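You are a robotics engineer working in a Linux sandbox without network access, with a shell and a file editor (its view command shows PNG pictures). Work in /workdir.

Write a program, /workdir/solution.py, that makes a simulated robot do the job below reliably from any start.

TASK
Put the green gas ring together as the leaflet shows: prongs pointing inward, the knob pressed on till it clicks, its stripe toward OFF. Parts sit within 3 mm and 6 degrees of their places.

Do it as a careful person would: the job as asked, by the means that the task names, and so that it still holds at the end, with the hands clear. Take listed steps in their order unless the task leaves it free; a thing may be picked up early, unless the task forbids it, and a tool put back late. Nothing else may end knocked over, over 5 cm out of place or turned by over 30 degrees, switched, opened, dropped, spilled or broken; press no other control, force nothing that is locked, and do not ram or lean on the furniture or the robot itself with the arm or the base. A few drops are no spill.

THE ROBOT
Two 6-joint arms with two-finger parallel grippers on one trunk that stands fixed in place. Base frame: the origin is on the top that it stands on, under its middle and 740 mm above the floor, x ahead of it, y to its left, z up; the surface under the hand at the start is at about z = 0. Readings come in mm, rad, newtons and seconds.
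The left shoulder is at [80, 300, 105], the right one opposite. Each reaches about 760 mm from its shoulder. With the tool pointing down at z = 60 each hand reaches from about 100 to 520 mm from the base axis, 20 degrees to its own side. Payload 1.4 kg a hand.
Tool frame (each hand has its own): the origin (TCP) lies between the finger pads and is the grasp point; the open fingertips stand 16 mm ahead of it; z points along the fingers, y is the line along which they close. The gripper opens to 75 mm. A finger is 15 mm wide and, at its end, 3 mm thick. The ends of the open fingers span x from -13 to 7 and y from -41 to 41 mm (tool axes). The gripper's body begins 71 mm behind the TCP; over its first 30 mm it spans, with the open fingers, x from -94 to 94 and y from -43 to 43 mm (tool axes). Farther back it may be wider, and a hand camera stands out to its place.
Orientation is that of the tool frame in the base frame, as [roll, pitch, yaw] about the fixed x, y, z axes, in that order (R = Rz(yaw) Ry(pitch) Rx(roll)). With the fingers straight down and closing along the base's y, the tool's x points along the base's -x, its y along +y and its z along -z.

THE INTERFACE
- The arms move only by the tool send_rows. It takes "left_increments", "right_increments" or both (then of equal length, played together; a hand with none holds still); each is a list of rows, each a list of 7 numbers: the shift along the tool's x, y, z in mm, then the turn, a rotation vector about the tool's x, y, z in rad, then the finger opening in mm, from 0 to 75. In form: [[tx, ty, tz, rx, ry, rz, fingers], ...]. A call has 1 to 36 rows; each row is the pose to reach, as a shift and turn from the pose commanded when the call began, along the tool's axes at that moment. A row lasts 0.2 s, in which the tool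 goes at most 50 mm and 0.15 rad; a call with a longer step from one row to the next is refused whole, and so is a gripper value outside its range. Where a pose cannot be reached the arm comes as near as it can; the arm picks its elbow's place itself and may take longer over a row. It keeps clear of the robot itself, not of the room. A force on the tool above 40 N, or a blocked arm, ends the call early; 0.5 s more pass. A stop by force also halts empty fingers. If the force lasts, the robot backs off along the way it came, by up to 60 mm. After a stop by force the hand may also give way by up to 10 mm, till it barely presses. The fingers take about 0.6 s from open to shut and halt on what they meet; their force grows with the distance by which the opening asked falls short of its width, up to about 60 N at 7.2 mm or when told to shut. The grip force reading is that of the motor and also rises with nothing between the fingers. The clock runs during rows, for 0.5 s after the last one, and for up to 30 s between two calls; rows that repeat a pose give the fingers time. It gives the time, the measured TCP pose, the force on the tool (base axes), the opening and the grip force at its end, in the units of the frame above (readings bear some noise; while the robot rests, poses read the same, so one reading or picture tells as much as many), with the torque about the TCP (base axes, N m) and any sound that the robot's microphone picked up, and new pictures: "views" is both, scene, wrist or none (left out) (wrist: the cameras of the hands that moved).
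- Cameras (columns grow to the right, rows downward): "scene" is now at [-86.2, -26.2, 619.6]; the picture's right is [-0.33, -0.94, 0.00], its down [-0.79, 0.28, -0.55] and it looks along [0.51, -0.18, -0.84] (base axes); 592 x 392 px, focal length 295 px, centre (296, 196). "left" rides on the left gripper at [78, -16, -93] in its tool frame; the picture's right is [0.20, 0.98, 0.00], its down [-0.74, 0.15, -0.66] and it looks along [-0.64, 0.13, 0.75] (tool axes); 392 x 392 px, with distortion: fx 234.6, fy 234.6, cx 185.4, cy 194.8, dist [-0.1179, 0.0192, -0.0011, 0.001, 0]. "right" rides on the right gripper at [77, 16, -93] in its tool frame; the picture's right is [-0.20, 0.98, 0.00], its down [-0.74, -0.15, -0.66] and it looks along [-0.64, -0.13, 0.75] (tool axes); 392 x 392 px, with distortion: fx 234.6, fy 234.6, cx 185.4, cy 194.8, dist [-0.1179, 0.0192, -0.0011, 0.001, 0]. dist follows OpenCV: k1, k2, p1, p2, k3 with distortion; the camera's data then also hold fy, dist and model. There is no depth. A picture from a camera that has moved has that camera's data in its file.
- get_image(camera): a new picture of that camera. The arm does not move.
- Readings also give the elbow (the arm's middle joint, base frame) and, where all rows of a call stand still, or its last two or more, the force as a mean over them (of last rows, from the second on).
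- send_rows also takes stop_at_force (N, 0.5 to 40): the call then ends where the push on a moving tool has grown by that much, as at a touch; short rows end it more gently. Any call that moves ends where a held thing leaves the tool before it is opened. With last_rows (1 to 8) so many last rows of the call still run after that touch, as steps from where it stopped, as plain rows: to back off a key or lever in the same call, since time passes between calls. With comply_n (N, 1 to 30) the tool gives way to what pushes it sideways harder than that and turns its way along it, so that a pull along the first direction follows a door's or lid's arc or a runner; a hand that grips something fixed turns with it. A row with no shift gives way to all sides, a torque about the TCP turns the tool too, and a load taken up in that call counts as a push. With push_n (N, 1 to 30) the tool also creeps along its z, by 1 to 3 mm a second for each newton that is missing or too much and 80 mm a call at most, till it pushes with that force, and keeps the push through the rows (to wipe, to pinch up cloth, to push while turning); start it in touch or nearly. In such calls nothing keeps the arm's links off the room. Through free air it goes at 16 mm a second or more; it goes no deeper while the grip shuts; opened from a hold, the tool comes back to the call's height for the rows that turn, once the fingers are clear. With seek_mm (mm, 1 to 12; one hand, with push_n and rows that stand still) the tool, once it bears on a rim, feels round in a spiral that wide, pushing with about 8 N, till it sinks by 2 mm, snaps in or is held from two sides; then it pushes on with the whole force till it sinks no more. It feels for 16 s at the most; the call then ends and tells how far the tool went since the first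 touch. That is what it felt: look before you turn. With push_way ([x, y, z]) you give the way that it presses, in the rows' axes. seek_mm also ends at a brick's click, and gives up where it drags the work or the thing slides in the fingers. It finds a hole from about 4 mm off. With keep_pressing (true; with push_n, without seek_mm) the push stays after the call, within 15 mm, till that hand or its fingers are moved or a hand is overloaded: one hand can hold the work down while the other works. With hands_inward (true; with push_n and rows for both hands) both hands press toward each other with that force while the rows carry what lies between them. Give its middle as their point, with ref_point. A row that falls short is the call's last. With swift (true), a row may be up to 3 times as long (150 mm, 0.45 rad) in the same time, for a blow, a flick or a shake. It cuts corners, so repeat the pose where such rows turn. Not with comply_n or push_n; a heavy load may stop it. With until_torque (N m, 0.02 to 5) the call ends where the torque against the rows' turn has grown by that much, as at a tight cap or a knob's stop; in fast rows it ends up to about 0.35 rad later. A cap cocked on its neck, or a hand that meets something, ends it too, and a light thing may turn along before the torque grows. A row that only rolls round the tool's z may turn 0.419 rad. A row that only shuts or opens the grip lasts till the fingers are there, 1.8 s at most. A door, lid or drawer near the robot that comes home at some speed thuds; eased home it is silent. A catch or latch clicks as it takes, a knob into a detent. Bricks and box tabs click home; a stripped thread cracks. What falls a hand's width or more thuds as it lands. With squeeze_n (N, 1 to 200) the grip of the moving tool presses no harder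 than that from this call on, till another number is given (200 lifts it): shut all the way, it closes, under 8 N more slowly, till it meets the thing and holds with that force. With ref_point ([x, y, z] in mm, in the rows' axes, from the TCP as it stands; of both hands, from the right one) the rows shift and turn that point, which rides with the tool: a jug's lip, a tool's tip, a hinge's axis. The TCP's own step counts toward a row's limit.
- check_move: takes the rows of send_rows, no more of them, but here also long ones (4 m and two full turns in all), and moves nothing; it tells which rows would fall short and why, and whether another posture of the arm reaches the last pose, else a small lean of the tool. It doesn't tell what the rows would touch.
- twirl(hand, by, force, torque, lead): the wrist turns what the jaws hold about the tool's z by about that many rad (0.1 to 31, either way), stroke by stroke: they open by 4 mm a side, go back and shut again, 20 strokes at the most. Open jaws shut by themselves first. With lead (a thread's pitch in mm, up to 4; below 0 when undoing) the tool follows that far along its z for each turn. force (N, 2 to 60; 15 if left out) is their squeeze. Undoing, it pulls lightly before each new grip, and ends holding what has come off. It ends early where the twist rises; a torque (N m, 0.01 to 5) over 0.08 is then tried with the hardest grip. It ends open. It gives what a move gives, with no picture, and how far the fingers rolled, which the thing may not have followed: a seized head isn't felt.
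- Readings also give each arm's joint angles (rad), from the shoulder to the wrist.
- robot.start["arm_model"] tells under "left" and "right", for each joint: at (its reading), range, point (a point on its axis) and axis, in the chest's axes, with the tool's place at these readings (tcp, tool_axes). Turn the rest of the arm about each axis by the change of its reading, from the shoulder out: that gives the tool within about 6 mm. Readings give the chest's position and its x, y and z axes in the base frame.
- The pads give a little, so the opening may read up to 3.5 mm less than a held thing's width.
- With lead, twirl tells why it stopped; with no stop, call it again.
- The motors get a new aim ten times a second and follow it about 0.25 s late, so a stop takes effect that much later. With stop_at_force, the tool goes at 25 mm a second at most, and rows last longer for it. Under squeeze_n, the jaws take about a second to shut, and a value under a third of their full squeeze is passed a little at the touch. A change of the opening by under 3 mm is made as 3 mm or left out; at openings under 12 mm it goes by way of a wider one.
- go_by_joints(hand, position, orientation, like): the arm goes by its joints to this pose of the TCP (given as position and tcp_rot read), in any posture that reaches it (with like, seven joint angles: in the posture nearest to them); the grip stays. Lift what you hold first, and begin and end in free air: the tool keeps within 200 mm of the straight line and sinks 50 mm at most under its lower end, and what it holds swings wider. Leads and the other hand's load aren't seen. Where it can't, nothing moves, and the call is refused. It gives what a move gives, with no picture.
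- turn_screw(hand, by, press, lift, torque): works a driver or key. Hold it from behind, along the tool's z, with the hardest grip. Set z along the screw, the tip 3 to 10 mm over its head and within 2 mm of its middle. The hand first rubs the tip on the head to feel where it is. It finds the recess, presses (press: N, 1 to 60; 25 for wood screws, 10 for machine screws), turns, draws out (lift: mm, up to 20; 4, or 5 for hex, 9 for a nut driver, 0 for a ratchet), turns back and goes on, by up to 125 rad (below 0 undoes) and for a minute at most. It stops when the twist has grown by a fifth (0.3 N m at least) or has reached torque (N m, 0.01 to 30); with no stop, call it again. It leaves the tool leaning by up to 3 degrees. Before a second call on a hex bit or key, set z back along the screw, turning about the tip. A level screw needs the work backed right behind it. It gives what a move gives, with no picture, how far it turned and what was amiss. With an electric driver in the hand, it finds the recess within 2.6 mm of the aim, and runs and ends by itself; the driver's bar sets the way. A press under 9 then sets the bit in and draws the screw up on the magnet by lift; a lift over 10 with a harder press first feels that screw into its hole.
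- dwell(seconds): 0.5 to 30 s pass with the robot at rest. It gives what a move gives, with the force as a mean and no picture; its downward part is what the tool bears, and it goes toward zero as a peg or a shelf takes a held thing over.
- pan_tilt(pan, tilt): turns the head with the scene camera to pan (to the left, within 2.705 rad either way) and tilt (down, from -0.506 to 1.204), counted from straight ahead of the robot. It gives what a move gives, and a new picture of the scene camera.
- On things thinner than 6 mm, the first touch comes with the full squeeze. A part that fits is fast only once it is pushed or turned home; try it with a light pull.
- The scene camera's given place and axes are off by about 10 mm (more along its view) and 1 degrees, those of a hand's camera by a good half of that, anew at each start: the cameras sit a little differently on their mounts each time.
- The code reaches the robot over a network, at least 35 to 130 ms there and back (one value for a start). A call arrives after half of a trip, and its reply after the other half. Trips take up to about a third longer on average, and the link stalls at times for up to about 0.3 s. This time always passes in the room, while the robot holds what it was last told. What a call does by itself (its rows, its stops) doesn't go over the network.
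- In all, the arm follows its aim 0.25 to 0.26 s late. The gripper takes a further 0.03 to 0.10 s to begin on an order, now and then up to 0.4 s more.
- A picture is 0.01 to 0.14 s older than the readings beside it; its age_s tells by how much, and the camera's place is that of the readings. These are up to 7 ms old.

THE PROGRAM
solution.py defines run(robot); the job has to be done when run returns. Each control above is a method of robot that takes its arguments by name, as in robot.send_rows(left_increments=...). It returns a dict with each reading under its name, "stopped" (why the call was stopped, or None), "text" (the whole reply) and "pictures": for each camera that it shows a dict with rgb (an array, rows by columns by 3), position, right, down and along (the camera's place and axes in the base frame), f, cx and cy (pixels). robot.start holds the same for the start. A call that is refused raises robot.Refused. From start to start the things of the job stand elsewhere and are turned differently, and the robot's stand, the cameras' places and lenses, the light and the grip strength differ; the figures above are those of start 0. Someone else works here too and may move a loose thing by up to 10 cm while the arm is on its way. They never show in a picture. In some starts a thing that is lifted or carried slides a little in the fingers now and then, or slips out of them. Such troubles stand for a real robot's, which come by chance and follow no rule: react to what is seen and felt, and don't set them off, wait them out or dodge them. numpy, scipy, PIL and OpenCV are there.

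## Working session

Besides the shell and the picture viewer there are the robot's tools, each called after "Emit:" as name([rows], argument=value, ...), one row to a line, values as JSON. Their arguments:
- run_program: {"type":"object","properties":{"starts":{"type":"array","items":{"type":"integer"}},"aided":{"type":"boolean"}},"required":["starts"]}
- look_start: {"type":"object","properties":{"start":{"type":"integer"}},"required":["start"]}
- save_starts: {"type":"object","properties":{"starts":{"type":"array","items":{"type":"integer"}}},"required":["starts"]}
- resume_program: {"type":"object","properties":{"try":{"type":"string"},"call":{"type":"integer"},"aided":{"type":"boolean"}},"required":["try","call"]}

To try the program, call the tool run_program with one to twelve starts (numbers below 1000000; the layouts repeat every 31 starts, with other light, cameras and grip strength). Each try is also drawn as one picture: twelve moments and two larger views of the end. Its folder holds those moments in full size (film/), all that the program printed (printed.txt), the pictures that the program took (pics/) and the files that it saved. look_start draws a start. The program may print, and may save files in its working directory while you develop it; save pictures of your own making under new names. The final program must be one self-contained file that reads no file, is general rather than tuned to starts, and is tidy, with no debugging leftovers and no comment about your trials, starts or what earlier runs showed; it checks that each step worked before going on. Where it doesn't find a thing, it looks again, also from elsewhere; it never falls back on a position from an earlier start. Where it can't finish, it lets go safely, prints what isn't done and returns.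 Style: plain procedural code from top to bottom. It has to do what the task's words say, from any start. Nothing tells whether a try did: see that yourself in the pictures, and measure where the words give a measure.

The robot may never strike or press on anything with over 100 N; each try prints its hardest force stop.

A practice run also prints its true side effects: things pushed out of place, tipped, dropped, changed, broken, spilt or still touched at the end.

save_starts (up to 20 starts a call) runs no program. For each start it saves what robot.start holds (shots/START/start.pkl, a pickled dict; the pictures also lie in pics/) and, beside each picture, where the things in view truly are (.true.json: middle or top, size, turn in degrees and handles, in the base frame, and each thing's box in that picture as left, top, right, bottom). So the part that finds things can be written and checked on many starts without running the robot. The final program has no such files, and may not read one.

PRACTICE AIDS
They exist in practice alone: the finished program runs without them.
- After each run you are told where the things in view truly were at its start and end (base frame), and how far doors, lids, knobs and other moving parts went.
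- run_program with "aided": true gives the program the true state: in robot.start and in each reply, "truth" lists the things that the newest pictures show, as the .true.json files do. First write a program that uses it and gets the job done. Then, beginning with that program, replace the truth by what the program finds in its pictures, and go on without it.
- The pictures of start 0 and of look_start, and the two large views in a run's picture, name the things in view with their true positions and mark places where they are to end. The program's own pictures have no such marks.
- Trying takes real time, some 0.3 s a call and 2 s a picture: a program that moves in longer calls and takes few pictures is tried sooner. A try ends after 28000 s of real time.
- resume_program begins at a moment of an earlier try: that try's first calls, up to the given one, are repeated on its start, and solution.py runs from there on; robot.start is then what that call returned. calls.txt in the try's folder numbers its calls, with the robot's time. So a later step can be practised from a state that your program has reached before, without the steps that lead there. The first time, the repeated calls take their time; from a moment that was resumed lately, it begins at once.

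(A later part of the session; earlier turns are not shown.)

```bash
cd /workdir/src; cat a_geo.py b_arm.py c_mesh.py d_shapes.py
```

```text
from contextlib import suppress
from itertools import islice

import cv2
import numpy as np
from scipy.ndimage import gaussian_filter, map_coordinates, maximum_filter
from scipy.sparse.csgraph import dijkstra
from scipy.spatial.transform import Rotation

# ---------------------------------------------------------------------------
# Poses: 4 x 4 matrices, mm and rad
# ---------------------------------------------------------------------------

DEG = np.pi / 180
UP = np.array([0.0, 0.0, 1.0])


def rot(vector):
    return cv2.Rodrigues(np.array(vector, float))[0]


def rot_vector(R):
    return Rotation.from_matrix(R[:3, :3]).as_rotvec()


def pose(p=(0, 0, 0), R=np.eye(3)):
    T = np.eye(4)
    T[:3, :3], T[:3, 3] = R, p
    return T


def rx(a):
    return rot([a, 0, 0])


def ry(a):
    return rot([0, a, 0])


def rz(a):
    return rot([0, 0, a])


def inv(T):
    return pose(-T[:3, :3].T @ T[:3, 3], T[:3, :3].T)


def apply(T, points):
    return np.asarray(points, float) @ T[:3, :3].T + T[:3, 3]


def nudge(T, twist):
    """T shifted and turned along its own axes."""
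    return T @ pose(twist[:3], rot(twist[3:]))


def twist_to(A, B):
    """The twist for which nudge(A, twist) is B."""
    D = inv(A) @ B
    return np.r_[D[:3, 3], rot_vector(D)]


def adjoint(T):
    """Turns a twist about T's own frame into one about the frame that T is given in."""
    R = T[:3, :3]
    return np.block([[R, np.cross(T[:3, 3], R.T).T], [np.zeros((3, 3)), R]])


def spread(x, y, z, about_x, about_y, about_z):
    """A covariance from standard deviations in mm and degrees."""
    return np.diag(np.array([x, y, z, about_x * DEG, about_y * DEG, about_z * DEG]) ** 2)


def yaw_of(T):
    return np.arctan2(T[1, 0], T[0, 0])


def wrap(a):
    return (a + np.pi) % (2 * np.pi) - np.pi


def norm(v):
    return np.linalg.norm(v, axis=-1)


def unit(v):
    return v / (norm(v)[..., None] + 1e-12)


# ---------------------------------------------------------------------------
# The arms
# ---------------------------------------------------------------------------

SIDE = {"left": 1, "right": -1}
UPPER_ARM, FOREARM, ELBOW_BEND, WRIST, HAND, CRANK = 264.0, 252.24, 0.2402, 74.0, 166.2, 44.0
LOWEST = np.array([-2.583, -1.535, 0.33, -1.535, 0.035, -2.059])
HIGHEST = np.array([3.019, 2.059, 3.054, 1.535, 3.106, 2.059])
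DOWN = np.diag([-1.0, 1.0, -1.0])


def other(hand):
    return "left" if hand == "right" else "right"


def foot(hand):
    return np.array([60.0, 300.0 * SIDE[hand], 105.0])


def links(hand, q):
    """The shoulder, elbow, wrist and roll joint, and the tool's pose."""
    s = SIDE[hand]
    A = rz(-s * q[0])
    shoulder = foot(hand) + 20 * A[:, 0]
    elbow = shoulder + UPPER_ARM * A @ ry(q[1]) @ UP
    wrist = elbow + FOREARM * A @ ry(q[1] + q[2] - ELBOW_BEND) @ UP
    R = A @ ry(q[1] + q[2] + q[3])
    roller = wrist + WRIST * R[:, 2]
    R = R @ rx(s * (np.pi / 2 - q[4])) @ rz(-s * q[5])
    return np.array([shoulder, elbow, wrist, roller]), pose(roller + R @ [CRANK, 0, HAND], R)


def forward(hand, q):
    return links(hand, q)[1]


def inverse(hand, T):
    """Joint angles for a tool pose; beyond the arm's length the elbow's angle falls below its range."""
    s = SIDE[hand]
    W = apply(T, [-CRANK, 0, -HAND]) - foot(hand)
    bearing = np.arctan2(W[1], W[0])
    M = rz(-bearing) @ T[:3, :3]
    pitch = np.arctan2(M[0, 2], M[2, 2]) % (2 * np.pi)
    r, z = norm(W[:2]) - 20 - WRIST * np.sin(pitch), W[2] - WRIST * np.cos(pitch)
    c = (r * r + z * z - UPPER_ARM ** 2 - FOREARM ** 2) / (2 * UPPER_ARM * FOREARM)
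    bend = np.arccos(np.clip(c, -1, 1))
    shoulder = np.arctan2(r, z) - np.arctan2(FOREARM * np.sin(bend), UPPER_ARM + FOREARM * np.cos(bend))
    return np.array([-s * bearing, shoulder, bend + ELBOW_BEND, pitch - shoulder - bend - ELBOW_BEND,
                     np.pi / 2 + s * np.arcsin(np.clip(M[1, 2], -1, 1)), -s * np.arctan2(M[1, 0], M[1, 1])])


def leeway(q):
    """How far the joints are from their limits, and the arm from its full length."""
    return min((q - LOWEST).min(), (HIGHEST - q).min(), 1.7 * (1 - np.cos((q[2] - ELBOW_BEND) / 2)))


# ---------------------------------------------------------------------------
# Shapes: triangles that hide things, and points on the edges that show in pictures
# ---------------------------------------------------------------------------

def loft(loops, tones, weights=None, spacing=2.0):
    """Joins closed loops by faces. Seen from outside, each loop runs to the right and the next lies above it.

    tones: how bright each band of faces looks (0 is like the background); weights: how far each loop's edge is trusted.
    """
    V = np.array(loops, float)
    W = np.roll(V, -1, axis=1)
    N = unit(np.cross(W[1:] - V[:-1], V[1:] - W[:-1]))
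    weights = np.ones(len(V)) if weights is None else weights
    triangles = np.concatenate([np.stack([V[:-1], W[:-1], W[1:]], 2), np.stack([V[:-1], W[1:], V[1:]], 2)])
    edges = []
    for i in range(len(V)):
        below, above = max(i - 1, 0), min(i, len(N) - 1)
        for j in range(V.shape[1]):
            tone = tones[below] if i else 0
            edges.append((V[i, j], W[i, j], N[above, j], N[below, j], tones[above], tone, weights[i]))
            if i < len(N):
                edges.append((V[i, j], V[i + 1, j], N[i, j - 1], N[i, j], tones[i], tones[i],
                              max(weights[i], weights[i + 1])))
    rows = []
    for a, b, left, right, left_tone, right_tone, weight in edges:
        length = norm(b - a)
        if length > 1e-6 and weight > 0:
            count = int(np.ceil(length / spacing))
            rows += [np.r_[a + (b - a) * (k + 0.5) / count, (b - a) / length, left, right, left_tone, right_tone,
                           weight * length / count / spacing] for k in range(count)]
    return {"triangles": triangles.reshape(-1, 3, 3), "edges": np.array(rows).reshape(-1, 15)}


def moved(shape, T):
    edges = shape["edges"].copy()
    edges[:, :12] = (edges[:, :12].reshape(-1, 3) @ T[:3, :3].T).reshape(-1, 12)
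    edges[:, :3] += T[:3, 3]
    return dict(shape, triangles=apply(T, shape["triangles"]), edges=edges)


def joined(shapes, **more):
    return dict({key: np.concatenate([s[key] for s in shapes]) for key in ("triangles", "edges")}, **more)


def level(outline, z):
    return np.c_[outline, np.full(len(outline), z)]


def circle(radius, z, count=48):
    a = np.arange(count) * 2 * np.pi / count
    return level(radius * np.c_[np.cos(a), np.sin(a)], z)


def oblong(x0, x1, half_width, z, corner=0.01, count=1):
    """A level rectangle with rounded corners."""
    points = []
    for k, (x, y) in enumerate([(x1 - corner, half_width - corner), (x0 + corner, half_width - corner),
                                (x0 + corner, corner - half_width), (x1 - corner, corner - half_width)]):
        a = (k + np.linspace(0, 1, count + 1)) * np.pi / 2
        points += list(np.c_[x + corner * np.cos(a), y + corner * np.sin(a)])
    return level(np.array(points), z)


def turned(profile, count=48):
    """A round shape from (radius, z, weight of this edge, tone of the face that follows)."""
    return loft([circle(r, z, count) for r, z, _, _ in profile], [p[3] for p in profile], [p[2] for p in profile])


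FINGER = [(-62, 7, -72, 26, 4), (-47, 7, -62, 22.6, 3.2), (-11, 7, -28.7, 7.5, 0.85), (16, 7, -5.2, 2.8, 0)]


def fingers_shape(opening):
    """Each row of FINGER is a section: z, front x, back x, and the outer and inner y from the pad."""
    loops = [[(front, inner, z), (front, outer, z), (back, min(outer, inner + 3), z), (back, inner, z)]
             for z, front, back, outer, inner in FINGER]
    loops = np.array(loops + [[(0, 1.5, 16)] * 4]) + [0, opening / 2, 0]
    return joined([loft(side, [-1] * 4, [0, 0.5, 1, 1, 0]) for side in (loops, loops[:, ::-1] * [1, -1, 1])],
                  mix=GREY, plain=True)


GREY = (0.33, 0.34, 0.33)
PLATE_TOP, SOCKET_DEPTH, SPINDLE_X, LEAFLET_LEAN = 57.4, 14.1, -112.4, 0.468
SOCKETS = [pose(R=rz(a * DEG)) @ pose([88.3, 0, 0]) for a in (45, -45, 135, -135)]


def stove_shape():
    plate = loft([oblong(-143.1, 103, 103, z, 14.8, 5) for z in (8, PLATE_TOP)] + [level(np.zeros((24, 2)), PLATE_TOP)],
                 [0, 0], [0, 0.5, 0], 4)
    socket = loft([oblong(-15.2, 15.2, 7, PLATE_TOP, 2.5, 2), oblong(-15.2, 15.2, 7, 70.7, 2.5, 2),
                   oblong(-11.7, 11.7, 3.43, 70.7, 0.3, 2), oblong(-11.7, 11.7, 3.43, PLATE_TOP, 0.3, 2)],
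                  [0, 0, -1], [0, 0.3, 1, 0])
    collar = turned([(20, PLATE_TOP, 0, 0), (20, 74, 0.3, 0), (12.8, 74, 1, -1), (12.8, PLATE_TOP, 0, 0)])
    boss = turned([(8.3, PLATE_TOP, 0, 0), (8.3, 60.4, 0.5, 0), (0, 60.4, 0, 0)], 24)
    spindle = turned([(2.93, 60.4, 1, -1), (2.93, 68.9, 1, -1), (0, 68.9, 0, 0)], 16)
    return joined([plate, collar, moved(joined([boss, spindle]), pose([SPINDLE_X, 0, 0]))]
                  + [moved(socket, T) for T in SOCKETS], mix=(0.1, 0.3, 0.6))


def dish_shape():
    return joined([turned([(60.3, 0, 0.5, -1), (66, 16.5, 1, -1), (62.5, 19, 0.5, -1), (58.85, 3.2, 0.3, -1),
                           (20.2, 0.8, 1, -1), (20.2, 0, 1, -1)], 64)], mix=(1, 0, 0))


def head_shape():
    return joined([turned([(12.3, 0, 0.3, 0), (12.3, 14.1, 0, 0), (27, 14.1, 0.5, 0), (27, 25, 1, 0), (18.1, 25, 0.5, 0),
                           (18.1, 31, 0.5, 0), (15.2, 31, 1, -1), (8.8, 20, 0.3, -2), (8.8, 0, 0, 0)])], mix=GREY)


def ring_shape():
    return joined([turned([(27, 0, 1, -1), (27, 13.4, 1, -1), (18.7, 13.4, 1, -1), (18.7, 0, 1, -1)])],
                  mix=(-0.5, -0.5, 1), plain=True)


def cap_shape():
    return joined([turned([(18, 0, 0.3, -1), (18, 6.7, 0, -1), (28.5, 6.7, 1, -1), (28.5, 14.7, 1, -1),
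                           (26.2, 17, 1, -1), (0, 17, 0, -1)])], mix=GREY)


def knob_shape():
    """The white stripe lies on the +x half of the fin. Disc and fin have rounded upper edges."""
    rounding = [(1 - np.cos(a), 1 - np.sin(a)) for a in np.linspace(0, np.pi / 2, 4)]
    disc = turned([(16.8, 0, 1, -1)] + [(16.8 - 1.5 * a, 11.2 - 1.5 * b, 1, -1) for a, b in rounding] + [(0, 11.2, 0, -1)], 32)
    sections = [(0, 11.2)] + [(1.8 * a, 26.9 - 1.8 * b) for a, b in rounding]
    fin = loft([oblong(inset - 16.4, 16.4 - inset, 5.2 - inset, z, 1.9 - inset, 3) for inset, z in sections]
               + [oblong(1.7, 14.7, 1.5, 26.9, 0.01, 3), level(np.tile([8.2, 0], (16, 1)), 26.9)],
               [-1] * 5 + [1], [0, 1, 1, 1, 1, 1.5, 0], 1.5)
    return joined([disc, fin], mix=GREY)


PRONG_OUTLINE = np.array([(-10.8, 0), (10.8, 0), (10.8, 55), (51.1, 63.8), (51.1, 68), (-4.6, 68), (-10.8, 57.8)])


def prong_shape():
    """The leg stands on the origin and the arm points along +x."""
    spine = np.array([(0, 8), (0, 8), (2, 60), (47, 66), (47, 66), (2, 60), (2, 60)])
    plate = loft([level(spine, -2.95), level(PRONG_OUTLINE, -2.95), level(PRONG_OUTLINE, 2.95), level(spine, 2.95)],
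                 [-1, -1, -1], [0, 1, 1, 0])
    return joined([moved(plate, pose(R=rx(np.pi / 2)))], mix=(1, 0, 0))


SLOT_PITCH = 40
SLOTS = [pose([0, k * SLOT_PITCH, 10]) for k in (1.5, 0.5, -0.5, -1.5)]


def rack_shape():
    board = loft([oblong(-33.4, 33.4, 77.1, z) for z in (0, 8.8)] + [level(np.zeros((8, 2)), 8.8)], [0, 0], [0.3, 0.5, 0], 3)
    holder = loft([oblong(-16.2, 16.2, 8.6, z, 2.5, 2) for z in (-1.2, 14)]
                  + [oblong(-12, 12, 4, z, 0.3, 2) for z in (14, 0)], [0, 0, -1], [0, 0.2, 0.2, 0])
    return joined([board] + [moved(holder, T) for T in SLOTS], mix=(1, 0, 0))


def leaflet_shape():
    """The sheet's lower edge lies on the y axis, and the sheet leans toward +x."""
    sheet = loft([oblong(0, 297, 210, 0), oblong(0, 297, 210, 0.5), level(np.tile([150, 0], (8, 1)), 0.5)], [0, 0], [0, 1, 0], 8)
    return joined([moved(sheet, pose(R=ry(LEAFLET_LEAN - np.pi / 2)))], mix=GREY)
```

```bash
cd /workdir/src; cat e_fit.py f_belief.py g_room.py
```

```text
# ---------------------------------------------------------------------------
# Fitting a shape to a picture
# ---------------------------------------------------------------------------

def project(picture, X):
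    """Pixels of points given in the camera's frame."""
    z = np.maximum(X[..., 2], 1.0)
    x, y = X[..., 0] / z, X[..., 1] / z
    if "dist" in picture:
        k1, k2, p1, p2, _ = picture["dist"]
        r2 = np.minimum(x * x + y * y, 2.5)
        k = 1 + k1 * r2 + k2 * r2 * r2
        x, y = x * k + 2 * p1 * x * y + p2 * (r2 + 2 * x * x), y * k + p1 * (r2 + 2 * y * y) + 2 * p2 * x * y
    return np.stack([picture["f"] * x + picture["cx"], picture.get("fy", picture["f"]) * y + picture["cy"]], -1)


def sample(image, uv):
    return cv2.remap(image, uv.astype(np.float32), None, cv2.INTER_LINEAR, borderMode=cv2.BORDER_REPLICATE)


def hidden(X, triangles):
    """Which points lie behind a triangle; both in the camera's frame."""
    a, b, c = triangles.astype(np.float32).transpose(1, 0, 2)
    n = unit(np.cross(b - a, c - a))
    depth = (n * a).sum(1)
    a, b, c, n, depth = (v[depth < 0] for v in (a, b, c, n, depth))
    X = X.astype(np.float32)
    behind = X @ n.T < depth - 0.25
    for p, q in ((a, b), (b, c), (c, a)):
        behind &= X @ np.cross(p, q).T <= 0
    return behind.any(1)


def in_picture(shot, X):
    """Which points (camera frame) fall on free pixels."""
    height, width = shot["free"].shape
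    u, v = np.moveaxis(project(shot, X).round().astype(int), -1, 0)
    inside = (X[..., 2] > 30) & (norm(X[..., :2]) < 1.5 * X[..., 2]) & (u > 2) & (v > 2) & (u < width - 3) & (v < height - 3)
    return inside & shot["free"][v.clip(0, height - 1), u.clip(0, width - 1)]


def visible_edges(shot, shape, T, blockers=(), cropped=True):
    """The edge points of a shape at T (camera frame) that show, with their contrast's sign (0: either)."""
    E = shape["edges"]
    X = apply(T, E[:, :3])
    ray = unit(X) @ T[:3, :3]
    left, right = -(E[:, 6:9] * ray).sum(1), -(E[:, 9:12] * ray).sum(1)
    sharp = (E[:, 6:9] * E[:, 9:12]).sum(1) < 0.85
    outline = (left > 0) != (right > 0)
    crease = (left > 0) & (right > 0) & (sharp | (E[:, 12] != E[:, 13]))
    sign = np.where(outline & (E[:, 12] == E[:, 13]), np.sign(left) * E[:, 12], E[:, 12] - E[:, 13])
    if shape.get("plain"):
        crease &= sign != 0
    index = np.flatnonzero(outline | crease)
    if cropped:
        index = index[in_picture(shot, X[index])]
    index = index[~hidden(X[index], np.concatenate([apply(T, shape["triangles"]), *blockers]))]
    scale = norm(np.cross(E[index, 3:6], ray[index])) * shot["f"] / norm(X[index])
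    return {"index": index, "points": E[index, :3], "along": E[index, 3:6], "sign": np.sign(sign[index]),
            "weight": E[index, 14] * np.minimum(scale, 1.5)}


def widened(mask, pixels):
    return cv2.dilate(mask, cv2.getStructuringElement(cv2.MORPH_ELLIPSE, (2 * pixels + 1,) * 2)) > 0


def covered(shot, shape, T, pixels=3):
    """The pixels on and next to a shape at T (camera frame)."""
    mask = np.zeros(shot["rgb"].shape[:2], np.uint8)
    X = apply(T, shape["triangles"])
    for triangle in project(shot, X[(X[..., 2] > 10).all(1)]).round().astype(np.int32):
        cv2.fillConvexPoly(mask, triangle, 1)
    return widened(mask, pixels)


def lined(shot, shape, T, blockers):
    """The pixels next to a shape's edges."""
    mask = np.zeros(shot["rgb"].shape[:2], np.uint8)
    u, v = project(shot, apply(T, visible_edges(shot, shape, T, blockers)["points"])).round().astype(int).T
    mask[v, u] = 1
    return widened(mask, 3)


def edge_geometry(shot, edges, T):
    """Pixels of the edge points, the unit vectors to their left, and how the pixels move with a twist of T."""
    X = apply(T, edges["points"])
    uv = project(shot, X)
    by_shift = np.stack([(project(shot, X + 0.01 * T[:3, k]) - uv) / 0.01 for k in range(3)], -1)
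    by_turn = np.cross(edges["points"][:, None, :], by_shift)
    along = unit((by_shift @ edges["along"][:, :, None])[..., 0])
    return uv, np.c_[along[:, 1], -along[:, 0]], np.concatenate([by_shift, by_turn], -1)


def brightness(shot, shape, blur):
    key = (shape["mix"], blur)
    if key not in shot:
        grey = shot["rgb"].astype(np.float32) @ np.float32(shape["mix"])
        shot[key] = cv2.GaussianBlur(grey, (0, 0), blur)
    return shot[key]


def match_edges(shot, shape, edges, T, reach):
    """For each edge point: how far to its left the picture's edge lies, how clear that is, and the Jacobian."""
    uv, normal, J = edge_geometry(shot, edges, T)
    steps = np.arange(-reach - 1.25, reach + 1.3, 0.5)
    across = uv[:, None] + steps[:, None] * normal[:, None]
    aside = 0.8 * normal[:, None, ::-1] * [1, -1]
    grey = brightness(shot, shape, 0.6)
    profile = sum(sample(grey, across + k * aside) for k in (-1, 0, 1)) / 3
    slope = (profile[:, 3:] - profile[:, :-3]) / 1.5
    steps = (steps[3:] + steps[:-3]) / 2
    slope = np.where(edges["sign"][:, None] == 0, np.abs(slope), slope * edges["sign"][:, None])
    before, middle, after = slope[:, :-2], slope[:, 1:-1], slope[:, 2:]
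    peak = (middle >= before) & (middle > after) & (middle > 0)
    clear = np.where(peak, middle ** 2 / (middle ** 2 + 16), 0)
    merit = clear * np.abs(middle) ** 0.25 * np.exp(-0.5 * (steps[1:-1] / (0.7 * reach)) ** 2)
    best = np.arange(len(uv)), merit.argmax(1)
    fine = 0.25 * (after[best] - before[best]) / np.maximum(2 * middle[best] - before[best] - after[best], 1e-6)
    return steps[1:-1][best[1]] + np.clip(fine, -0.25, 0.25), clear[best], (normal[:, :, None] * J).sum(1)


def refine(shot, shape, edges, T, guess, prior, reaches):
    """Gauss-Newton on the edges. Gives the pose, the picture's information on it, and the share of edges found."""
    for reach in reaches:
        offset, clear, J = match_edges(shot, shape, edges, T, reach)
        known, step = twist_to(T, guess), np.zeros(6)
        for _ in range(4):
            miss = offset - J @ step
            agree = clear / (1 + (miss / (0.4 * reach)) ** 2) ** 2
            weighted = J.T * (agree * edges["weight"])
            information = weighted @ J
            step = np.linalg.solve(information + prior, weighted @ offset + prior @ known)
        T = nudge(T, step)
    found = clear * np.exp(-0.5 * (miss / 0.7) ** 2)
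    return T, information, found @ edges["weight"] / edges["weight"].sum()


def some_edges(edges, count):
    """That many of the edge points, spread by their weight."""
    total = np.cumsum(edges["weight"])
    index = np.searchsorted(total, (np.arange(count) + 0.5) / count * total[-1])
    return {key: value[index] for key, value in edges.items()}


def agreement(shot, shape, blur, uv, normal, sign):
    """For each row of pixels uv: how well the blurred picture has edges there that run as expected, from -1 to 1."""
    key = (shape["mix"], blur, "slopes")
    if key not in shot:
        grey = brightness(shot, shape, blur)
        slopes = np.dstack([cv2.Sobel(grey, -1, 1, 0), cv2.Sobel(grey, -1, 0, 1)]) / 8
        shot[key] = slopes / (norm(slopes)[..., None] + 3.5 / blur) * shot["free"][..., None]
    met = cv2.remap(shot[key], uv.astype(np.float32), None, cv2.INTER_LINEAR)
    met = met[..., 0] * normal[:, 0].astype(np.float32) + met[..., 1] * normal[:, 1].astype(np.float32)
    return np.where(sign == 0, met * met, met * np.abs(met) * sign.astype(np.float32)).mean(1)


def likely_twists(shot, shape, edges, T, covariance, count):
    """Tries many poses round T on a blurred picture and gives the best unlike ones."""
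    rng, edges = np.random.default_rng(0), some_edges(edges, 240)
    uv, normal, J = edge_geometry(shot, edges, T)
    root = np.linalg.cholesky(covariance)
    _, sizes, modes = np.linalg.svd((normal[:, :, None] * J).sum(1) @ root / np.sqrt(len(uv)), full_matrices=False)
    root = root @ modes.T
    to_pixels = (J @ root).reshape(-1, 6).T

    def score(draws, blur):
        pixels = uv + (draws @ to_pixels).reshape(len(draws), -1, 2)
        return agreement(shot, shape, blur, pixels, normal, edges["sign"]) - 0.002 * (draws ** 2).sum(1)

    draws = rng.normal(size=(int(np.clip(np.prod(1 + 1.5 * sizes), 200, 12000)), 6)) * 1.2 * (sizes > 0.4)
    draws[0] = 0
    for blur, keep, jitter in ((1.8, 60, 1.2), (1.4, 30, 0.7), (1.0, 30, 0.4)):
        draws = draws[np.argsort(-score(draws, blur))[:keep]]
        trials = draws[:, None] + rng.normal(size=(len(draws), 24, 6)) * np.minimum(jitter / sizes, 0.4)
        trials[:, 0] = draws
        draws = trials[np.arange(len(draws)), score(trials.reshape(-1, 6), blur).reshape(-1, 24).argmax(1)]
    chosen = []
    for draw in draws[np.argsort(-score(draws, 1.0))]:
        if all(norm((draw - taken) * sizes) > 1.2 for taken in chosen):
            chosen.append(draw)
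    return [root @ draw for draw in chosen[:count]]


def locate(shot, shape, guess, covariance, blockers=(), tries=5):
    """Finds a shape near a guessed pose (camera frame). None if too little of it would show."""
    shot, edges = dict(shot), visible_edges(shot, shape, guess, blockers)
    if edges["weight"].sum() < 8:
        return None
    prior, best = np.linalg.inv(covariance), None
    for twist in likely_twists(shot, shape, edges, guess, covariance, tries):
        T = nudge(guess, twist)
        for reaches in ((3, 2), (2, 1.5, 1.5)):
            edges = visible_edges(shot, shape, T, blockers)
            if edges["weight"].sum() < 8:
                break
            T, information, share = refine(shot, shape, edges, T, guess, prior, reaches)
        else:
            off = twist_to(guess, T)
            merit = share - 0.003 * off @ prior @ off
            if best is None or merit > best["merit"]:
                best = {"pose": T, "information": information, "share": share, "merit": merit,
                        "amount": edges["weight"].sum()}
    return best


def grid_round(centre, radius, step):
    line = np.arange(-(radius // step), radius // step + 1) * step
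    offsets = np.stack(np.meshgrid(line, line), -1).reshape(-1, 2)
    return level(centre[:2] + offsets[norm(offsets) <= radius], 0)


def scan(shot, shape, centre, radius, yaws, step):
    """Tries a shape all over the table within a radius. Gives (agreement, pose) for the best places, apart from each other."""
    shot, view, size = dict(shot), inv(shot["camera"]), min(np.ptp(shape["triangles"].reshape(-1, 3), axis=0)[:2])
    shape = dict(shape, edges=np.random.default_rng(0).permutation(shape["edges"])[:max(900, len(shape["edges"]) // 3)])
    places = grid_round(centre, radius, step)
    places = places[in_picture(dict(shot, free=np.ones_like(shot["free"])), apply(view, places + 10 * UP))]
    cells = (places[:, :2] // (0.33 * shot["camera"][2, 3])) @ [1, 1000]
    found = []
    for cell in np.unique(cells):
        members = places[cells == cell]
        middle = members.mean(0)
        shifts = ((members - middle) @ view[:3, :3].T).astype(np.float32)
        blur = max(0.8, round(1.2 * step * shot["f"] / norm(apply(view, middle))) / 2)
        for yaw in yaws:
            T = view @ pose(middle, rz(yaw))
            edges = some_edges(visible_edges(shot, shape, T, cropped=False), 80)
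            uv = project(shot, apply(T, edges["points"]).astype(np.float32) + shifts[:, None])
            score = agreement(shot, shape, blur, uv, edge_geometry(shot, edges, T)[1], edges["sign"])
            found += [(score[i], members[i], yaw) for i in np.argsort(-score)[:12]]
    best = []
    for score, place, yaw in sorted(found, key=lambda f: -f[0]):
        if len(best) < 4 and all(norm(place - T[:3, 3]) > 0.45 * size for _, T in best):
            best.append((score, pose(place, rz(yaw))))
    return best


# ---------------------------------------------------------------------------
# What the pictures have taught: one Kalman filter for the joints' offsets, the cameras'
# mounts, and the poses of the stove and of the loose thing that is being looked at
# ---------------------------------------------------------------------------

OFFSETS = {"left": slice(0, 6), "right": slice(12, 18)}
MOUNT = {"left": slice(6, 12), "right": slice(18, 24)}
SLOT = {"stove": slice(24, 30), "loose": slice(30, 36)}
DRAWN_MOUNT = {hand: pose([77.6, -16 * s, -93.4], rz(-11.71 * DEG * s) @ ry(-41.03 * DEG) @ rz(np.pi / 2))
               for hand, s in SIDE.items()}
PICTURE_NOISE = spread(1.2, 1.0, 1.1, 0.28, 0.28, 0.28)

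belief = {}


def begin_belief():
    arm = np.r_[np.array([1.3, 0.5, 0.5, 1.6, 1.6, 3.0]) * DEG, 3.5, 3.5, 7, [0.35 * DEG] * 3]
    belief.update(mean=np.zeros(36), covariance=np.diag(np.r_[arm, arm, np.ones(12)] ** 2))


def on_table(mm, degrees):
    return spread(mm, mm, 0.01, 0.001, 0.001, degrees)


def suppose(slot, T, covariance):
    """Forgets where a thing was and takes it to be about at T."""
    rows, P = SLOT[slot], belief["covariance"]
    belief["mean"][rows], belief[slot] = np.r_[T[:3, 3], 0, 0, 0], T[:3, :3]
    P[rows], P[:, rows] = 0, 0
    P[rows, rows] = covariance


def flat(x, y, yaw=0.0):
    return pose([x, y, 0], rz(yaw))


def place_of(slot, mean=None):
    state = (belief["mean"] if mean is None else mean)[SLOT[slot]]
    return pose(state[:3], rot(state[3:]) @ belief[slot])


def mount(hand, mean=None):
    return nudge(DRAWN_MOUNT[hand], (belief["mean"] if mean is None else mean)[MOUNT[hand]])


def true_tool(hand, q, mean=None):
    return forward(hand, q + (belief["mean"] if mean is None else mean)[OFFSETS[hand]])


def joints_for(hand, T):
    """The readings at which the tool truly is at T."""
    return inverse(hand, T) - belief["mean"][OFFSETS[hand]]


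def camera_of(shot, mean=None):
    return true_tool(shot["hand"], shot["joints"], mean) @ mount(shot["hand"], mean)


def sight(shot, shape, expected, noise, enough):
    """Fits a shape whose pose in the camera's frame is expected(mean), give or take the noise, and learns from it."""
    mean, P = belief["mean"], belief["covariance"]
    guess = expected(mean)
    H = np.array([twist_to(guess, expected(mean + 1e-4 * e)) / 1e-4 for e in np.eye(len(mean))]).T
    C = H @ P @ H.T + noise
    fit = locate(shot, shape, guess, C)
    while fit and fit["share"] < 0.55 and (again := locate(shot, shape, fit["pose"], C / 2, tries=10)):
        if again["share"] < fit["share"] + 0.06:
            break
        fit = again
    if fit is None or fit["merit"] < enough:
        return None
    belief["mean"] = mean + P @ H.T @ np.linalg.solve(C, twist_to(guess, fit["pose"]))
    gain = fit["information"] @ np.linalg.inv(np.eye(6) + C @ fit["information"])
    P = P - P @ H.T @ gain @ H @ P
    belief["covariance"] = (P + P.T) / 2
    return fit


def sight_fingers(shot):
    return sight(dict(shot, free=above_gripper()), fingers_shape(shot["opening"]),
                 lambda mean: inv(mount(shot["hand"], mean)), spread(0.2, 0.2, 0.2, 0.05, 0.05, 0.05), 0.45)


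def sight_standing(shot, slot, shape, enough):
    """Fits a thing that is at rest in the room."""
    def expected(mean):
        return inv(camera_of(shot, mean)) @ place_of(slot, mean)

    A = adjoint(inv(expected(belief["mean"])))
    return sight(shot, shape, expected, A @ PICTURE_NOISE @ A.T, enough)


def above_gripper():
    free = np.ones((392, 392), bool)
    free[292:] = False
    return free


def beside_fingers(shot):
    """The pixels of a hand's picture that the gripper leaves free."""
    return above_gripper() & ~covered(shot, fingers_shape(shot["opening"]), inv(mount(shot["hand"])))


# ---------------------------------------------------------------------------
# What the arms must keep clear of: boxes by name
# ---------------------------------------------------------------------------

MAST = pose([38, 0, 0], ry(-0.38))

obstacles, room = {}, {}


def box(T, low, high):
    return inv(T @ pose(np.add(low, high) / 2)), np.subtract(high, low) / 2


def bounds(shape):
    corners = shape["triangles"].reshape(-1, 3)
    return corners.min(0), corners.max(0)


def begin_room():
    obstacles.clear()
    room.clear()
    room["kit"] = []
    obstacles["table"] = box(np.eye(4), [-2000, -2000, -100], [2000, 2000, 0])
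    obstacles["mast"] = box(MAST, [-100, -45, 60], [15, 45, 700])
    obstacles["mast's foot"] = box(np.eye(4), [-120, -50, 0], [20, 50, 110])
    for hand in SIDE:
        obstacles[hand] = box(flat(*foot(hand)[:2]), [-36, -40, 0], [36, 40, 140])


def leaning_box(T, right, left):
    """A leaflet and its stand, from the pose of its lower edge."""
    return box(T @ pose(R=ry(LEAFLET_LEAN)), [0, right, -50], [130, left, 297])


def fence(frame, back, right, left):
    """Puts up the wall, and keeps the arms high beside the kit, where other things and their leaflets stand."""
    obstacles["wall"] = box(frame, [back + 150, -3000, 0], [back + 900, 3000, 1500])
    for side, edge in (("right side", right), ("left side", left)):
        s = np.sign(edge)
        for layer, start, height in (("low", 45, 55), ("tall", 150, 140)):
            obstacles[side, layer] = box(frame @ pose([0, edge + s * (start + 500), 0]), [-900, -500, 0], [900, 500, height])
        sheet = leaning_box(frame @ pose([50, s * (max(abs(edge) + 30, 430) + 230), 0]), -230, 230)
        obstacles.pop((side, "leaflet"), None)
        if gaps(np.array([foot(hand) for hand in SIDE]), 150, [sheet])[0] > 0:
            obstacles[side, "leaflet"] = sheet


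def gripper_balls(hand, opening):
    """The gripper's body, the camera on its stalk and the fingers but for their tips, as rows of x, y, z and radius."""
    balls = [(x, y, z, 2) for x in np.linspace(-92, 10, 5) for y in np.linspace(-43, 43, 5) for z in (-73, -101)]
    balls += [(85, -18 * SIDE[hand], -103, 22), (45, -12 * SIDE[hand], -130, 20), (-CRANK, 0, -125, 45)]
    for z, front, back, outer, _ in FINGER[:3]:
        for s in (-1, 1):
            balls += [(front, s * (opening / 2 + outer), z, 0), ((front + back) / 2, s * (opening + outer) / 2, z, 2),
                      (back, s * (opening / 2 + 3), z, 2)]
    return np.array(balls)


def tip_balls(opening):
    return np.array([(0, s * (opening / 2 + 1), 12, 5) for s in (-1, 1)])


def shape_balls(shape, T):
    points = apply(T, shape["edges"][::max(1, len(shape["edges"]) // 60), :3])
    return np.c_[points, np.zeros(len(points))]


def gaps(points, radii, boxes):
    """How far the nearest of these balls is from each box."""
    frames, halves = np.array([b[0] for b in boxes]), np.array([b[1] for b in boxes])
    outside = np.abs(points @ frames[:, :3, :3].transpose(0, 2, 1) + frames[:, None, :3, 3]) - halves[:, None]
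    return (norm(np.maximum(outside, 0)) + np.minimum(outside.max(2), 0) - radii).min(1)


def arm_gaps(hand, q, balls, boxes):
    """The gaps of the forearm, the wrist and of balls that ride with the tool, at these readings."""
    (_, elbow, wrist, roller), T = links(hand, q + belief["mean"][OFFSETS[hand]])
    points = np.vstack([apply(T, balls[:, :3]), np.linspace(elbow, wrist, 5), roller])
    return gaps(points, np.r_[balls[:, 3], [45] * 6], boxes)


def fold_gap(hand, q, opening):
    """How far the gripper is from where the robot would stop it for its upper arm, the pedestals and the mast."""
    (shoulder, elbow, _, _), T = links(hand, q)
    balls = np.array([(82, -19 * SIDE[hand], -119, 39), (-43, 0, -156, 54), (-26, 0, -80, 66)]
                     + [(x, s * (opening / 2 + y), z, r) for s in (-1, 1)
                        for x, y, z, r in ((1, 16, -60, 36), (-43, -10, -63, 62), (-1, 1, -6, 35))])
    points, along = apply(T, balls[:, :3]), unit(elbow - shoulder)
    nearest = shoulder + np.clip((points - shoulder) @ along, 0, UPPER_ARM)[:, None] * along
    return min((norm(points - nearest) - balls[:, 3]).min() - 22, gaps(points, balls[:, 3], BODY).min())


BODY = [box(flat(*foot(hand)[:2]), [-x, -y, 0], [x, y, z]) for x, y, z in ((14, 80, 54), (17, 17, 135)) for hand in SIDE]
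BODY += [box(np.eye(4), [-20, -20, 0], [20, 20, 63]), box(MAST, [0, -4, 0], [0, 4, 700])]
```

```bash
cd /workdir/src; cat h_move.py j_plan.py
```

```text
# ---------------------------------------------------------------------------
# Moving
# ---------------------------------------------------------------------------

OUTWARD = -1.15

now = {}


class Setback(Exception):
    """A step did not go as it should."""


class Lost(Setback):
    """A thing is not where it was."""

    def __init__(self, name):
        super().__init__(f"lost sight of the {name}")
        self.name = name


class Hopeless(Exception):
    """The job cannot be finished."""


def call(control, **arguments):
    """Uses one of the robot's controls and keeps its reply as the newest reading."""
    try:
        now["reading"] = getattr(now["robot"], control)(**arguments)
    except now["robot"].Refused as refusal:
        raise Setback(f"{control} was refused: {refusal}") from None
    now["snaps"] += "snap" in str(now["reading"].get("heard"))
    return now["reading"]


def reading(hand, name):
    return now["reading"][f"{hand}_{name}"]


def measured(hand):
    return pose(reading(hand, "position"), Rotation.from_euler("xyz", reading(hand, "tcp_rot")).as_matrix())


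def joints(hand):
    return inverse(hand, measured(hand))


def tool(hand):
    return true_tool(hand, joints(hand))


def aim_for(hand, T):
    """The reading at which the tool truly is at T."""
    return forward(hand, joints_for(hand, T))


def take_aim(hand):
    """Makes the commanded pose a known one: that where the tool is."""
    now["aim"][hand] = measured(hand)
    with suppress(Setback):
        call("go_by_joints", hand=hand, position=list(map(float, reading(hand, "position"))),
             orientation=list(map(float, reading(hand, "tcp_rot"))))


def rows_to(hand, aims):
    rows, last = [], np.zeros(3)
    for T in aims:
        twist = twist_to(now["aim"][hand], T)
        last = min(twist[3:], twist[3:] - 2 * np.pi * unit(twist[3:]), key=lambda turn: norm(turn - last))
        rows.append([*map(float, twist[:3]), *map(float, last), now["opening"][hand]])
    return {f"{hand}_increments": rows}


def in_reach(hand, aims):
    """Asks the robot whether it can go through these poses without meeting itself."""
    some = [aims[int(i)] for i in np.linspace(0, len(aims) - 1, min(len(aims), 36)).round()]
    try:
        now["why"] = now["robot"].check_move(**rows_to(hand, some))["text"]
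        return "every row is in reach" in now["why"]
    except now["robot"].Refused as e:
        now["why"] = str(e)
        return False


def move(hand, aims):
    """Plays poses as rows."""
    while aims:
        count = next((i for i, T in enumerate(aims[:36]) if norm(twist_to(now["aim"][hand], T)[3:]) > 2), 36)
        part, aims = aims[:count], aims[count:]
        reply = call("send_rows", **rows_to(hand, part))
        now["aim"][hand] = part[-1]
        if reply["stopped"] or "out of reach" in reply["text"]:
            take_aim(hand)
            if reply["stopped"]:
                raise Setback(f"the {hand} arm was stopped: {reply['stopped']}")
            return


def line(A, B, mm=12.0):
    twist = twist_to(A, B)
    count = int(max(norm(twist[:3]) / mm, norm(twist[3:]) / 0.08)) + 1
    return [nudge(A, twist * (i + 1) / count) for i in range(count)]


def set_fingers(hand, opening):
    now["opening"][hand] = float(opening)
    move(hand, [now["aim"][hand]] * 4)


def joint_steps(hand, postures, mm=30.0):
    """Postures along straight lines in joint space, near enough together to be rows."""
    steps = [postures[0]]
    for a, b in zip(postures, postures[1:]):
        tools = [forward(hand, q) for q in np.linspace(a, b, 7)]
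        twists = np.array([twist_to(A, B) for A, B in zip(tools, tools[1:])])
        count = int(6 * max(norm(twists[:, :3]).max() / mm, norm(twists[:, 3:]).max() / 0.125)) + 1
        steps += list(np.linspace(a, b, count + 1)[1:])
    return steps


def raised(hand, q, mm):
    """The tool that much higher: straight up, or swung up from the shoulder where the wrist cannot follow."""
    T = forward(hand, q)
    higher = inverse(hand, pose(mm * UP) @ T)
    return higher if leeway(higher) > 0.03 else q - np.array([0, mm / max(norm((T[:3, 3] - foot(hand))[:2]), 200), 0, 0, 0, 0])


def high_posture(turn, roll=0.0):
    return np.array([turn, -0.1, 1.6, 1.3, np.pi / 2, roll])


def folded_posture(turn, roll=0.0):
    return np.array([turn, -0.6, 1.97, 1.5, np.pi / 2, roll])


def travel_boxes():
    """The obstacles and the layer in which loose things lie."""
    return [*obstacles.values(), box(np.eye(4), [-2000, -2000, -100], [2000, 2000, 45])]


def span(hand):
    return max(reading(hand, "gripper_width"), now["opening"][hand])


def carried_balls(hand):
    """The gripper and its load, which may have slid down unseen."""
    balls = [gripper_balls(hand, span(hand)), tip_balls(span(hand))]
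    if hand in now["held"]:
        balls += [shape_balls(now["held"][hand]["shape"], now["held"][hand]["pose"] @ pose(-slid * UP)) for slid in (0, 12)]
    return np.vstack(balls)


def ways(hand, goal):
    """Ways to a posture that keep 20 mm from everything, or gain that gap as they leave their ends; short ones first."""
    start, balls, boxes = inverse(hand, now["aim"][hand]), carried_balls(hand), travel_boxes()

    def detours(q):
        up = raised(hand, q, 40)
        return [[], [up], [raised(hand, q, 90)], [up, high_posture(q[0], q[5])], [up, high_posture(0.6 * q[0], q[5])],
                [raised(hand, q, 60), high_posture(q[0])], [up, folded_posture(q[0])], [folded_posture(q[0])],
                [up, raised(hand, q, 90) * [0.7, 1, 1, 1, 1, 1]]]

    candidates = [[start, *out, *back[::-1], goal] for out in detours(start) for back in detours(goal)]
    for postures in sorted(candidates, key=lambda c: (np.abs(np.diff(c, axis=0)) @ [1, 1, 1, 0.5, 0.5, 0.3]).sum()):
        if any(leeway(q) < 0.01 for q in postures[1:]):
            continue
        steps = joint_steps(hand, postures)
        aims = [forward(hand, q) for q in steps]
        gone = np.r_[0, np.cumsum(norm(np.diff([T[:3, 3] for T in aims], axis=0)))][:, None]
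        found = np.array([np.r_[arm_gaps(hand, q, balls, boxes), fold_gap(hand, q, span(hand)) + 20] for q in steps])
        if (found + 2 > np.minimum(20, np.minimum(found[0] + 0.15 * gone, found[-1] + 0.15 * (gone[-1] - gone)))).all():
            yield aims[1:]


def can_stand(hand, *poses):
    """Asks the robot whether the tool could come down through these poses."""
    aims = [aim_for(hand, T) for T in poses]
    return any(in_reach(hand, way + aims) for way in islice(ways(hand, raised(hand, joints_for(hand, poses[0]), 25)), 2))


def travel(hand, goal, then=()):
    """Goes to a posture, if there is a way and the poses that are to follow are in reach too."""
    for aims in islice(ways(hand, goal), 3):
        if in_reach(hand, aims) and (not then or in_reach(hand, aims[::3] + aims[-1:] + list(then))):
            move(hand, line(now["aim"][hand], aims[0], 15)[:-1] + aims + aims[-1:])
            return True
    return False


def rest(hand, goal):
    return np.abs(inverse(hand, now["aim"][hand]) - goal).max() < 0.03 or travel(hand, goal)


def park(hand):
    """Takes the arm out of the other one's way: high up and outward where there is room for that, else folded."""
    upright = [np.array([turn, 0, 1.0, 1.5, np.pi / 2, 0]) for turn in (OUTWARD, -2.2)]
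    roomy = [q for q in upright if arm_gaps(hand, q, carried_balls(hand), travel_boxes()).min() > 40]
    return any(rest(hand, q) for q in [*roomy[:1], folded_posture(OUTWARD)])


def lift(hand):
    q = inverse(hand, now["aim"][hand])
    aims = [forward(hand, p) for p in joint_steps(hand, [q, raised(hand, q, 15), raised(hand, q, 35)], 5)[1:]]
    if in_reach(hand, aims):
        move(hand, aims)


def snap(hand):
    shot = dict(now["robot"].get_image(camera=hand)["pictures"][hand], hand=hand, joints=joints(hand),
                opening=reading(hand, "gripper_width"))
    return dict(shot, free=beside_fingers(shot))


def without_load(shot):
    """The same picture with the pixels of the held part left out."""
    held = now["held"].get(shot["hand"])
    if held is None:
        return shot
    return dict(shot, free=shot["free"] & ~covered(shot, held["shape"], inv(mount(shot["hand"])) @ held["pose"]))


def viewpoints(hand, point, distance, seed=0, along=np.zeros(3)):
    """Postures from which the hand's camera has a point in its clear upper half, good ones first; best along the given line."""
    rng, ray = np.random.default_rng(seed), unit(np.array([0, -0.33, 1]))
    balls, boxes, rated = carried_balls(hand), travel_boxes(), []
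    for _ in range(400):
        lean, far = rng.uniform(-0.5, 0.5), distance * rng.uniform(0.9, 1.6)
        R = rot([*rng.normal(0, 0.15, 2), 0]) @ rz(rng.uniform(-np.pi, np.pi)) @ ry(lean) @ DOWN
        q = joints_for(hand, pose(point - R @ apply(mount(hand), far * ray), R))
        sightline = R @ mount(hand)[:3, :3] @ ray
        glare = max(0.5 - np.arccos(-UP @ sightline), 0)
        if leeway(q) > 0.06 and arm_gaps(hand, q, balls, boxes)[:-1].min() > 25 and fold_gap(hand, q, span(hand)) > 10:
            rated.append((far / distance + 0.5 * max(-lean, 0) + glare - 1.5 * min(abs(along @ sightline), 0.7), q))
    return [q for _, q in sorted(rated, key=lambda r: r[0])]


# ---------------------------------------------------------------------------
# The kit, and the choice of hand, grip and halfway stops
# ---------------------------------------------------------------------------

PRONG_THICKNESS = 6
TILTS = (0, 8, 16, 23, 29, 34, 39, -10, -19, -27, -34)


def grips(tips, clear, width, opening, turns=(0,), tilts=TILTS, x=0, cost=0, frame=np.eye(4)):
    """Tool poses in a part's frame: the fingertips that high, the tool tilted about the line along which they close.

    clear is the rise that frees the open fingers.
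    """
    return [dict(pose=frame @ pose([x, 0, tips + 6 * np.cos(tilt) + 7 * abs(np.sin(tilt))], rz(turn) @ ry(-tilt) @ DOWN)
                 @ pose([0, 0, -10]), clear=clear, width=width, opening=opening, cost=cost + 3 * tilt ** 2)
            for turn in np.multiply(turns, DEG) for tilt in np.multiply(tilts, DEG)]


def kind(shape, grips, entry, seats, round=True):
    """entry is how deep the part goes into its seat."""
    return dict(shape=shape, grips=grips, entry=entry, seats=seats, round=round)


KINDS = {
    "dish": kind(dish_shape(), grips(0, 24, 3, 26, (0, 180), frame=pose([0, 60.6, 6], rx(-14 * DEG))), 17, [pose([0, 0, 56.8])]),
    "head": kind(head_shape(), grips(5, 33, 54, 74) + grips(5, 33, 54, 64, cost=1), 12.5, [pose([0, 0, 61.5])]),
    "ring": kind(ring_shape(), grips(3, 22, 54, 74) + grips(3, 22, 54, 64, cost=1), 6, [pose([0, 0, 86.5])]),
    "cap": kind(cap_shape(), grips(3, 24, 57, 75) + grips(3, 24, 57, 66, cost=1), 6.7, [pose([0, 0, 93.7])]),
    "prong": kind(prong_shape(), grips(30, 46, PRONG_THICKNESS, 30, (0, 180), x=1)
                  + grips(46, 30, PRONG_THICKNESS, 30, (0, 180), TILTS + (46, 53), x=1, cost=1.5)
                  + grips(50, 30, 62, 75, (90, -90), x=20.1, cost=13.5), 15,
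                  [T @ pose([0, 0, 56.5], rz(np.pi)) for T in SOCKETS], False),
    "knob": kind(knob_shape(), grips(12.5, 30, 10.4, 32, (0, 180)) + grips(14.5, 30, 10.4, 32, (0, 180), (45, 49))
                 + grips(2, 30, 33.6, 52, range(0, 360, 20), TILTS + (44,), cost=2.5), 10,
                 [pose([SPINDLE_X, 0, 59.5])], False),
}
BASES = {"stove": stove_shape(), "rack": rack_shape(), "leaflet": leaflet_shape()}

PRONGS = [f"prong {k}" for k in range(4)]
ORDER = ["dish", "head", "ring", "cap", *PRONGS, "knob"]

things = {}


def note(name, T, on=None):
    """Records where a thing is: T is in the frame of the stove or rack that it is on, else in the base frame."""
    things[name] = dict(pose=T, on=on)
    obstacles.pop((name, "perhaps"), None)
    now["last place"][name] = where(name)[:3, 3] * [1, 1, 0]
    for each in [name] + [n for n in things if things[n]["on"] == name]:
        low, high = bounds(shape_of(each))
        pad = [0, 5, 0] if each.startswith("prong") else 0
        obstacles[each] = box(where(each), low - pad, high + pad)


def forget(name):
    now["amiss"].discard(name)
    things.pop(name, None)
    obstacles.pop(name, None)


def kind_of(name):
    return KINDS[name.split()[0]]


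def shape_of(name):
    return BASES[name] if name in BASES else kind_of(name)["shape"]


def radius_of(name):
    return bounds(shape_of(name))[1][1]


def in_room(site):
    return where(site["on"]) @ site["pose"] if site["on"] else site["pose"]


def where(name):
    return in_room(things[name])


def on_stove(name):
    return name in things and things[name]["on"] == "stove"


def seated(name):
    return on_stove(name) and name not in now["amiss"]


def loaded(base, but=None, weight=1.0):
    """The shape of the stove or rack with all that is on it; the edges of that load count with the given weight."""
    shape = joined([BASES[base]] + [moved(shape_of(n), t["pose"]) for n, t in things.items() if t["on"] == base and n != but],
                   mix=BASES[base]["mix"])
    shape["edges"][len(BASES[base]["edges"]):, 14] *= weight
    return shape


def rise_at(name, site, grip):
    return max(grip["clear"], kind_of(name)["entry"] + 10 if site["on"] else 0) * UP


def stances(hand, name, site, grips, caution):
    """For each grip, the (cost, turn of the part) pairs with which the hand can take or leave a part at a site."""
    T, boxes = in_room(site), [b for n, b in obstacles.items() if n != name]
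    beside = [b for n, b in obstacles.items() if n not in (name, "table", site["on"])
              and not (site["on"] and n in things and things[n]["on"] == site["on"])]
    turns = np.arange(0, 360, 12) * DEG if kind_of(name)["round"] else [0.0]
    if name == "dish" and site["on"]:
        turns = [turn for turn in turns if abs(wrap(4 * turn)) < 100 * DEG]
    result, least = [], 0.005 + 0.007 * caution
    for grip in grips:
        balls, tips, rise = gripper_balls(hand, grip["opening"]), tip_balls(grip["opening"]), pose(rise_at(name, site, grip))
        result.append([])
        for turn in turns:
            hold = T @ pose(R=rz(turn)) @ grip["pose"]
            q = joints_for(hand, hold)
            if leeway(q) < least or leeway(above := joints_for(hand, rise @ hold)) < least:
                continue
            fold = min(fold_gap(hand, q, grip["opening"]), fold_gap(hand, above, grip["opening"])) + 9 - 6 * caution
            gap = min(arm_gaps(hand, q, balls, boxes).min(), gaps(apply(hold, tips[:, :3]), tips[:, 3], beside).min())
            if gap > 1 + 3 * caution and fold > 1:
                strain = 0.04 / min(leeway(q), leeway(above))
                result[-1].append((1.5 * strain + strain ** 3 + 8 / gap + 20 / fold + 0.05 * q[5] ** 2, turn))
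        result[-1].sort()
    return result


def grip_cost(hand, grip):
    """A grip that has failed costs more, and so, a little, do all others of that hand."""
    return 5 + grip["cost"] + sum(2 if g is grip else 0.3 for h, g in now["failed grips"] if h == hand)


def legs(name, source, target):
    """The ways to carry a part between two sites, each given by its stances for both hands; cheap ones first."""
    found = [dict(cost=cost + leaves[0][0] + grip_cost(hand, grip), hand=hand, grip=grip, turn=turn, last_turn=leaves[0][1])
             for hand in SIDE for grip, takes, leaves in zip(kind_of(name)["grips"], source[hand], target[hand])
             if leaves for cost, turn in takes]
    return sorted(found, key=lambda leg: leg["cost"])


def all_stances(name, site):
    return {hand: stances(hand, name, site, kind_of(name)["grips"], now["caution"]) for hand in SIDE}


def leg_costs(name, options):
    """What the cheapest leg costs between each two sites, which are given by their stances."""
    best = np.array([[found[0][0] if found else np.inf for hand in SIDE for found in option[hand]] for option in options])
    return (best[:, None] + best + [grip_cost(hand, grip) for hand in SIDE for grip in kind_of(name)["grips"]]).min(2)


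def bare_sites(name, middle):
    """Places among the kit, near a point, where a part can be set down, to be taken again with another hand or grip."""
    boxes = [b for n, b in obstacles.items() if n not in (name, "table")] + BODY
    bare = cv2.convexHull(np.vstack(room["kit"])[:, :2].astype(np.float32))
    chosen = []
    for p in sorted(grid_round(middle, 450, 30) + 10 * UP, key=lambda p: norm(p - middle)):
        if (len(chosen) < 8 and all(norm(p - c) > 80 for c in chosen) and gaps(p[None], radius_of(name) + 30, boxes).min() > 0
                and cv2.pointPolygonTest(bare, tuple(p[:2]), True) > radius_of(name)):
            chosen.append(p)
    yaws = [0] if kind_of(name)["round"] else np.arange(0, 360, 60) * DEG
    return [dict(pose=flat(p[0], p[1], yaw), on=None) for p in chosen for yaw in yaws]


def plan_part(name):
    """The part, the next site on its way to its seat, and the legs that lead there."""
    seat = min(kind_of(name)["seats"], key=lambda T: norm((where("stove") @ T - where(name))[:3, 3]))
    sites = [things[name], dict(pose=seat, on="stove")]
    options = [all_stances(name, site) for site in sites]
    if leg_costs(name, options)[0, 1] > 13 and name not in PRONGS:
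        sites += bare_sites(name, (where(name) + in_room(sites[1]))[:3, 3] / 2)
        options += [all_stances(name, site) for site in sites[2:]]
    costs, toward = dijkstra(leg_costs(name, options), indices=1, return_predecessors=True)
    if np.isinf(costs[0]):
        now["caution"] /= 2
        raise Setback(f"the {name} is out of reach") if things[name]["on"] else Lost(name)
    return name, sites[toward[0]], legs(name, options[0], options[toward[0]])


def free_sites():
    """The sockets of the stove and the slots of the rack that no prong stands in."""
    sites = [dict(pose=T, on="stove") for T in KINDS["prong"]["seats"]] + [dict(pose=T, on="rack") for T in SLOTS]
    return [site for site in sites if site["on"] in things
            and all(norm((in_room(site) - where(name))[:3, 3]) > 20 for name in PRONGS if name in obstacles)]


def plan_prong():
    """The same for the prongs, which may stop at any free slot or socket; the socket that is hardest to serve comes first."""
    standing, free = [name for name in PRONGS if name in obstacles], free_sites()
    options = [all_stances(name, things[name]) for name in standing] + [all_stances("prong", site) for site in free]
    waiting = [i for i, name in enumerate(standing) if not seated(name)]
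    steps = leg_costs("prong", options)
    steps[:, [i for i, name in enumerate(standing) if seated(name)]] -= 3
    costs, before, _ = dijkstra(steps, indices=waiting, return_predecessors=True, min_only=True)
    ends = [i for i, site in enumerate(free, len(standing)) if site["on"] == "stove" and costs[i] < np.inf]
    if not ends:
        now["caution"] /= 2
        raise Setback("the prongs are out of reach")
    end = max(ends, key=lambda i: costs[i])
    while before[end] >= len(standing):
        end = before[end]
    return standing[before[end]], free[end - len(standing)], legs("prong", options[before[end]], options[end])
```

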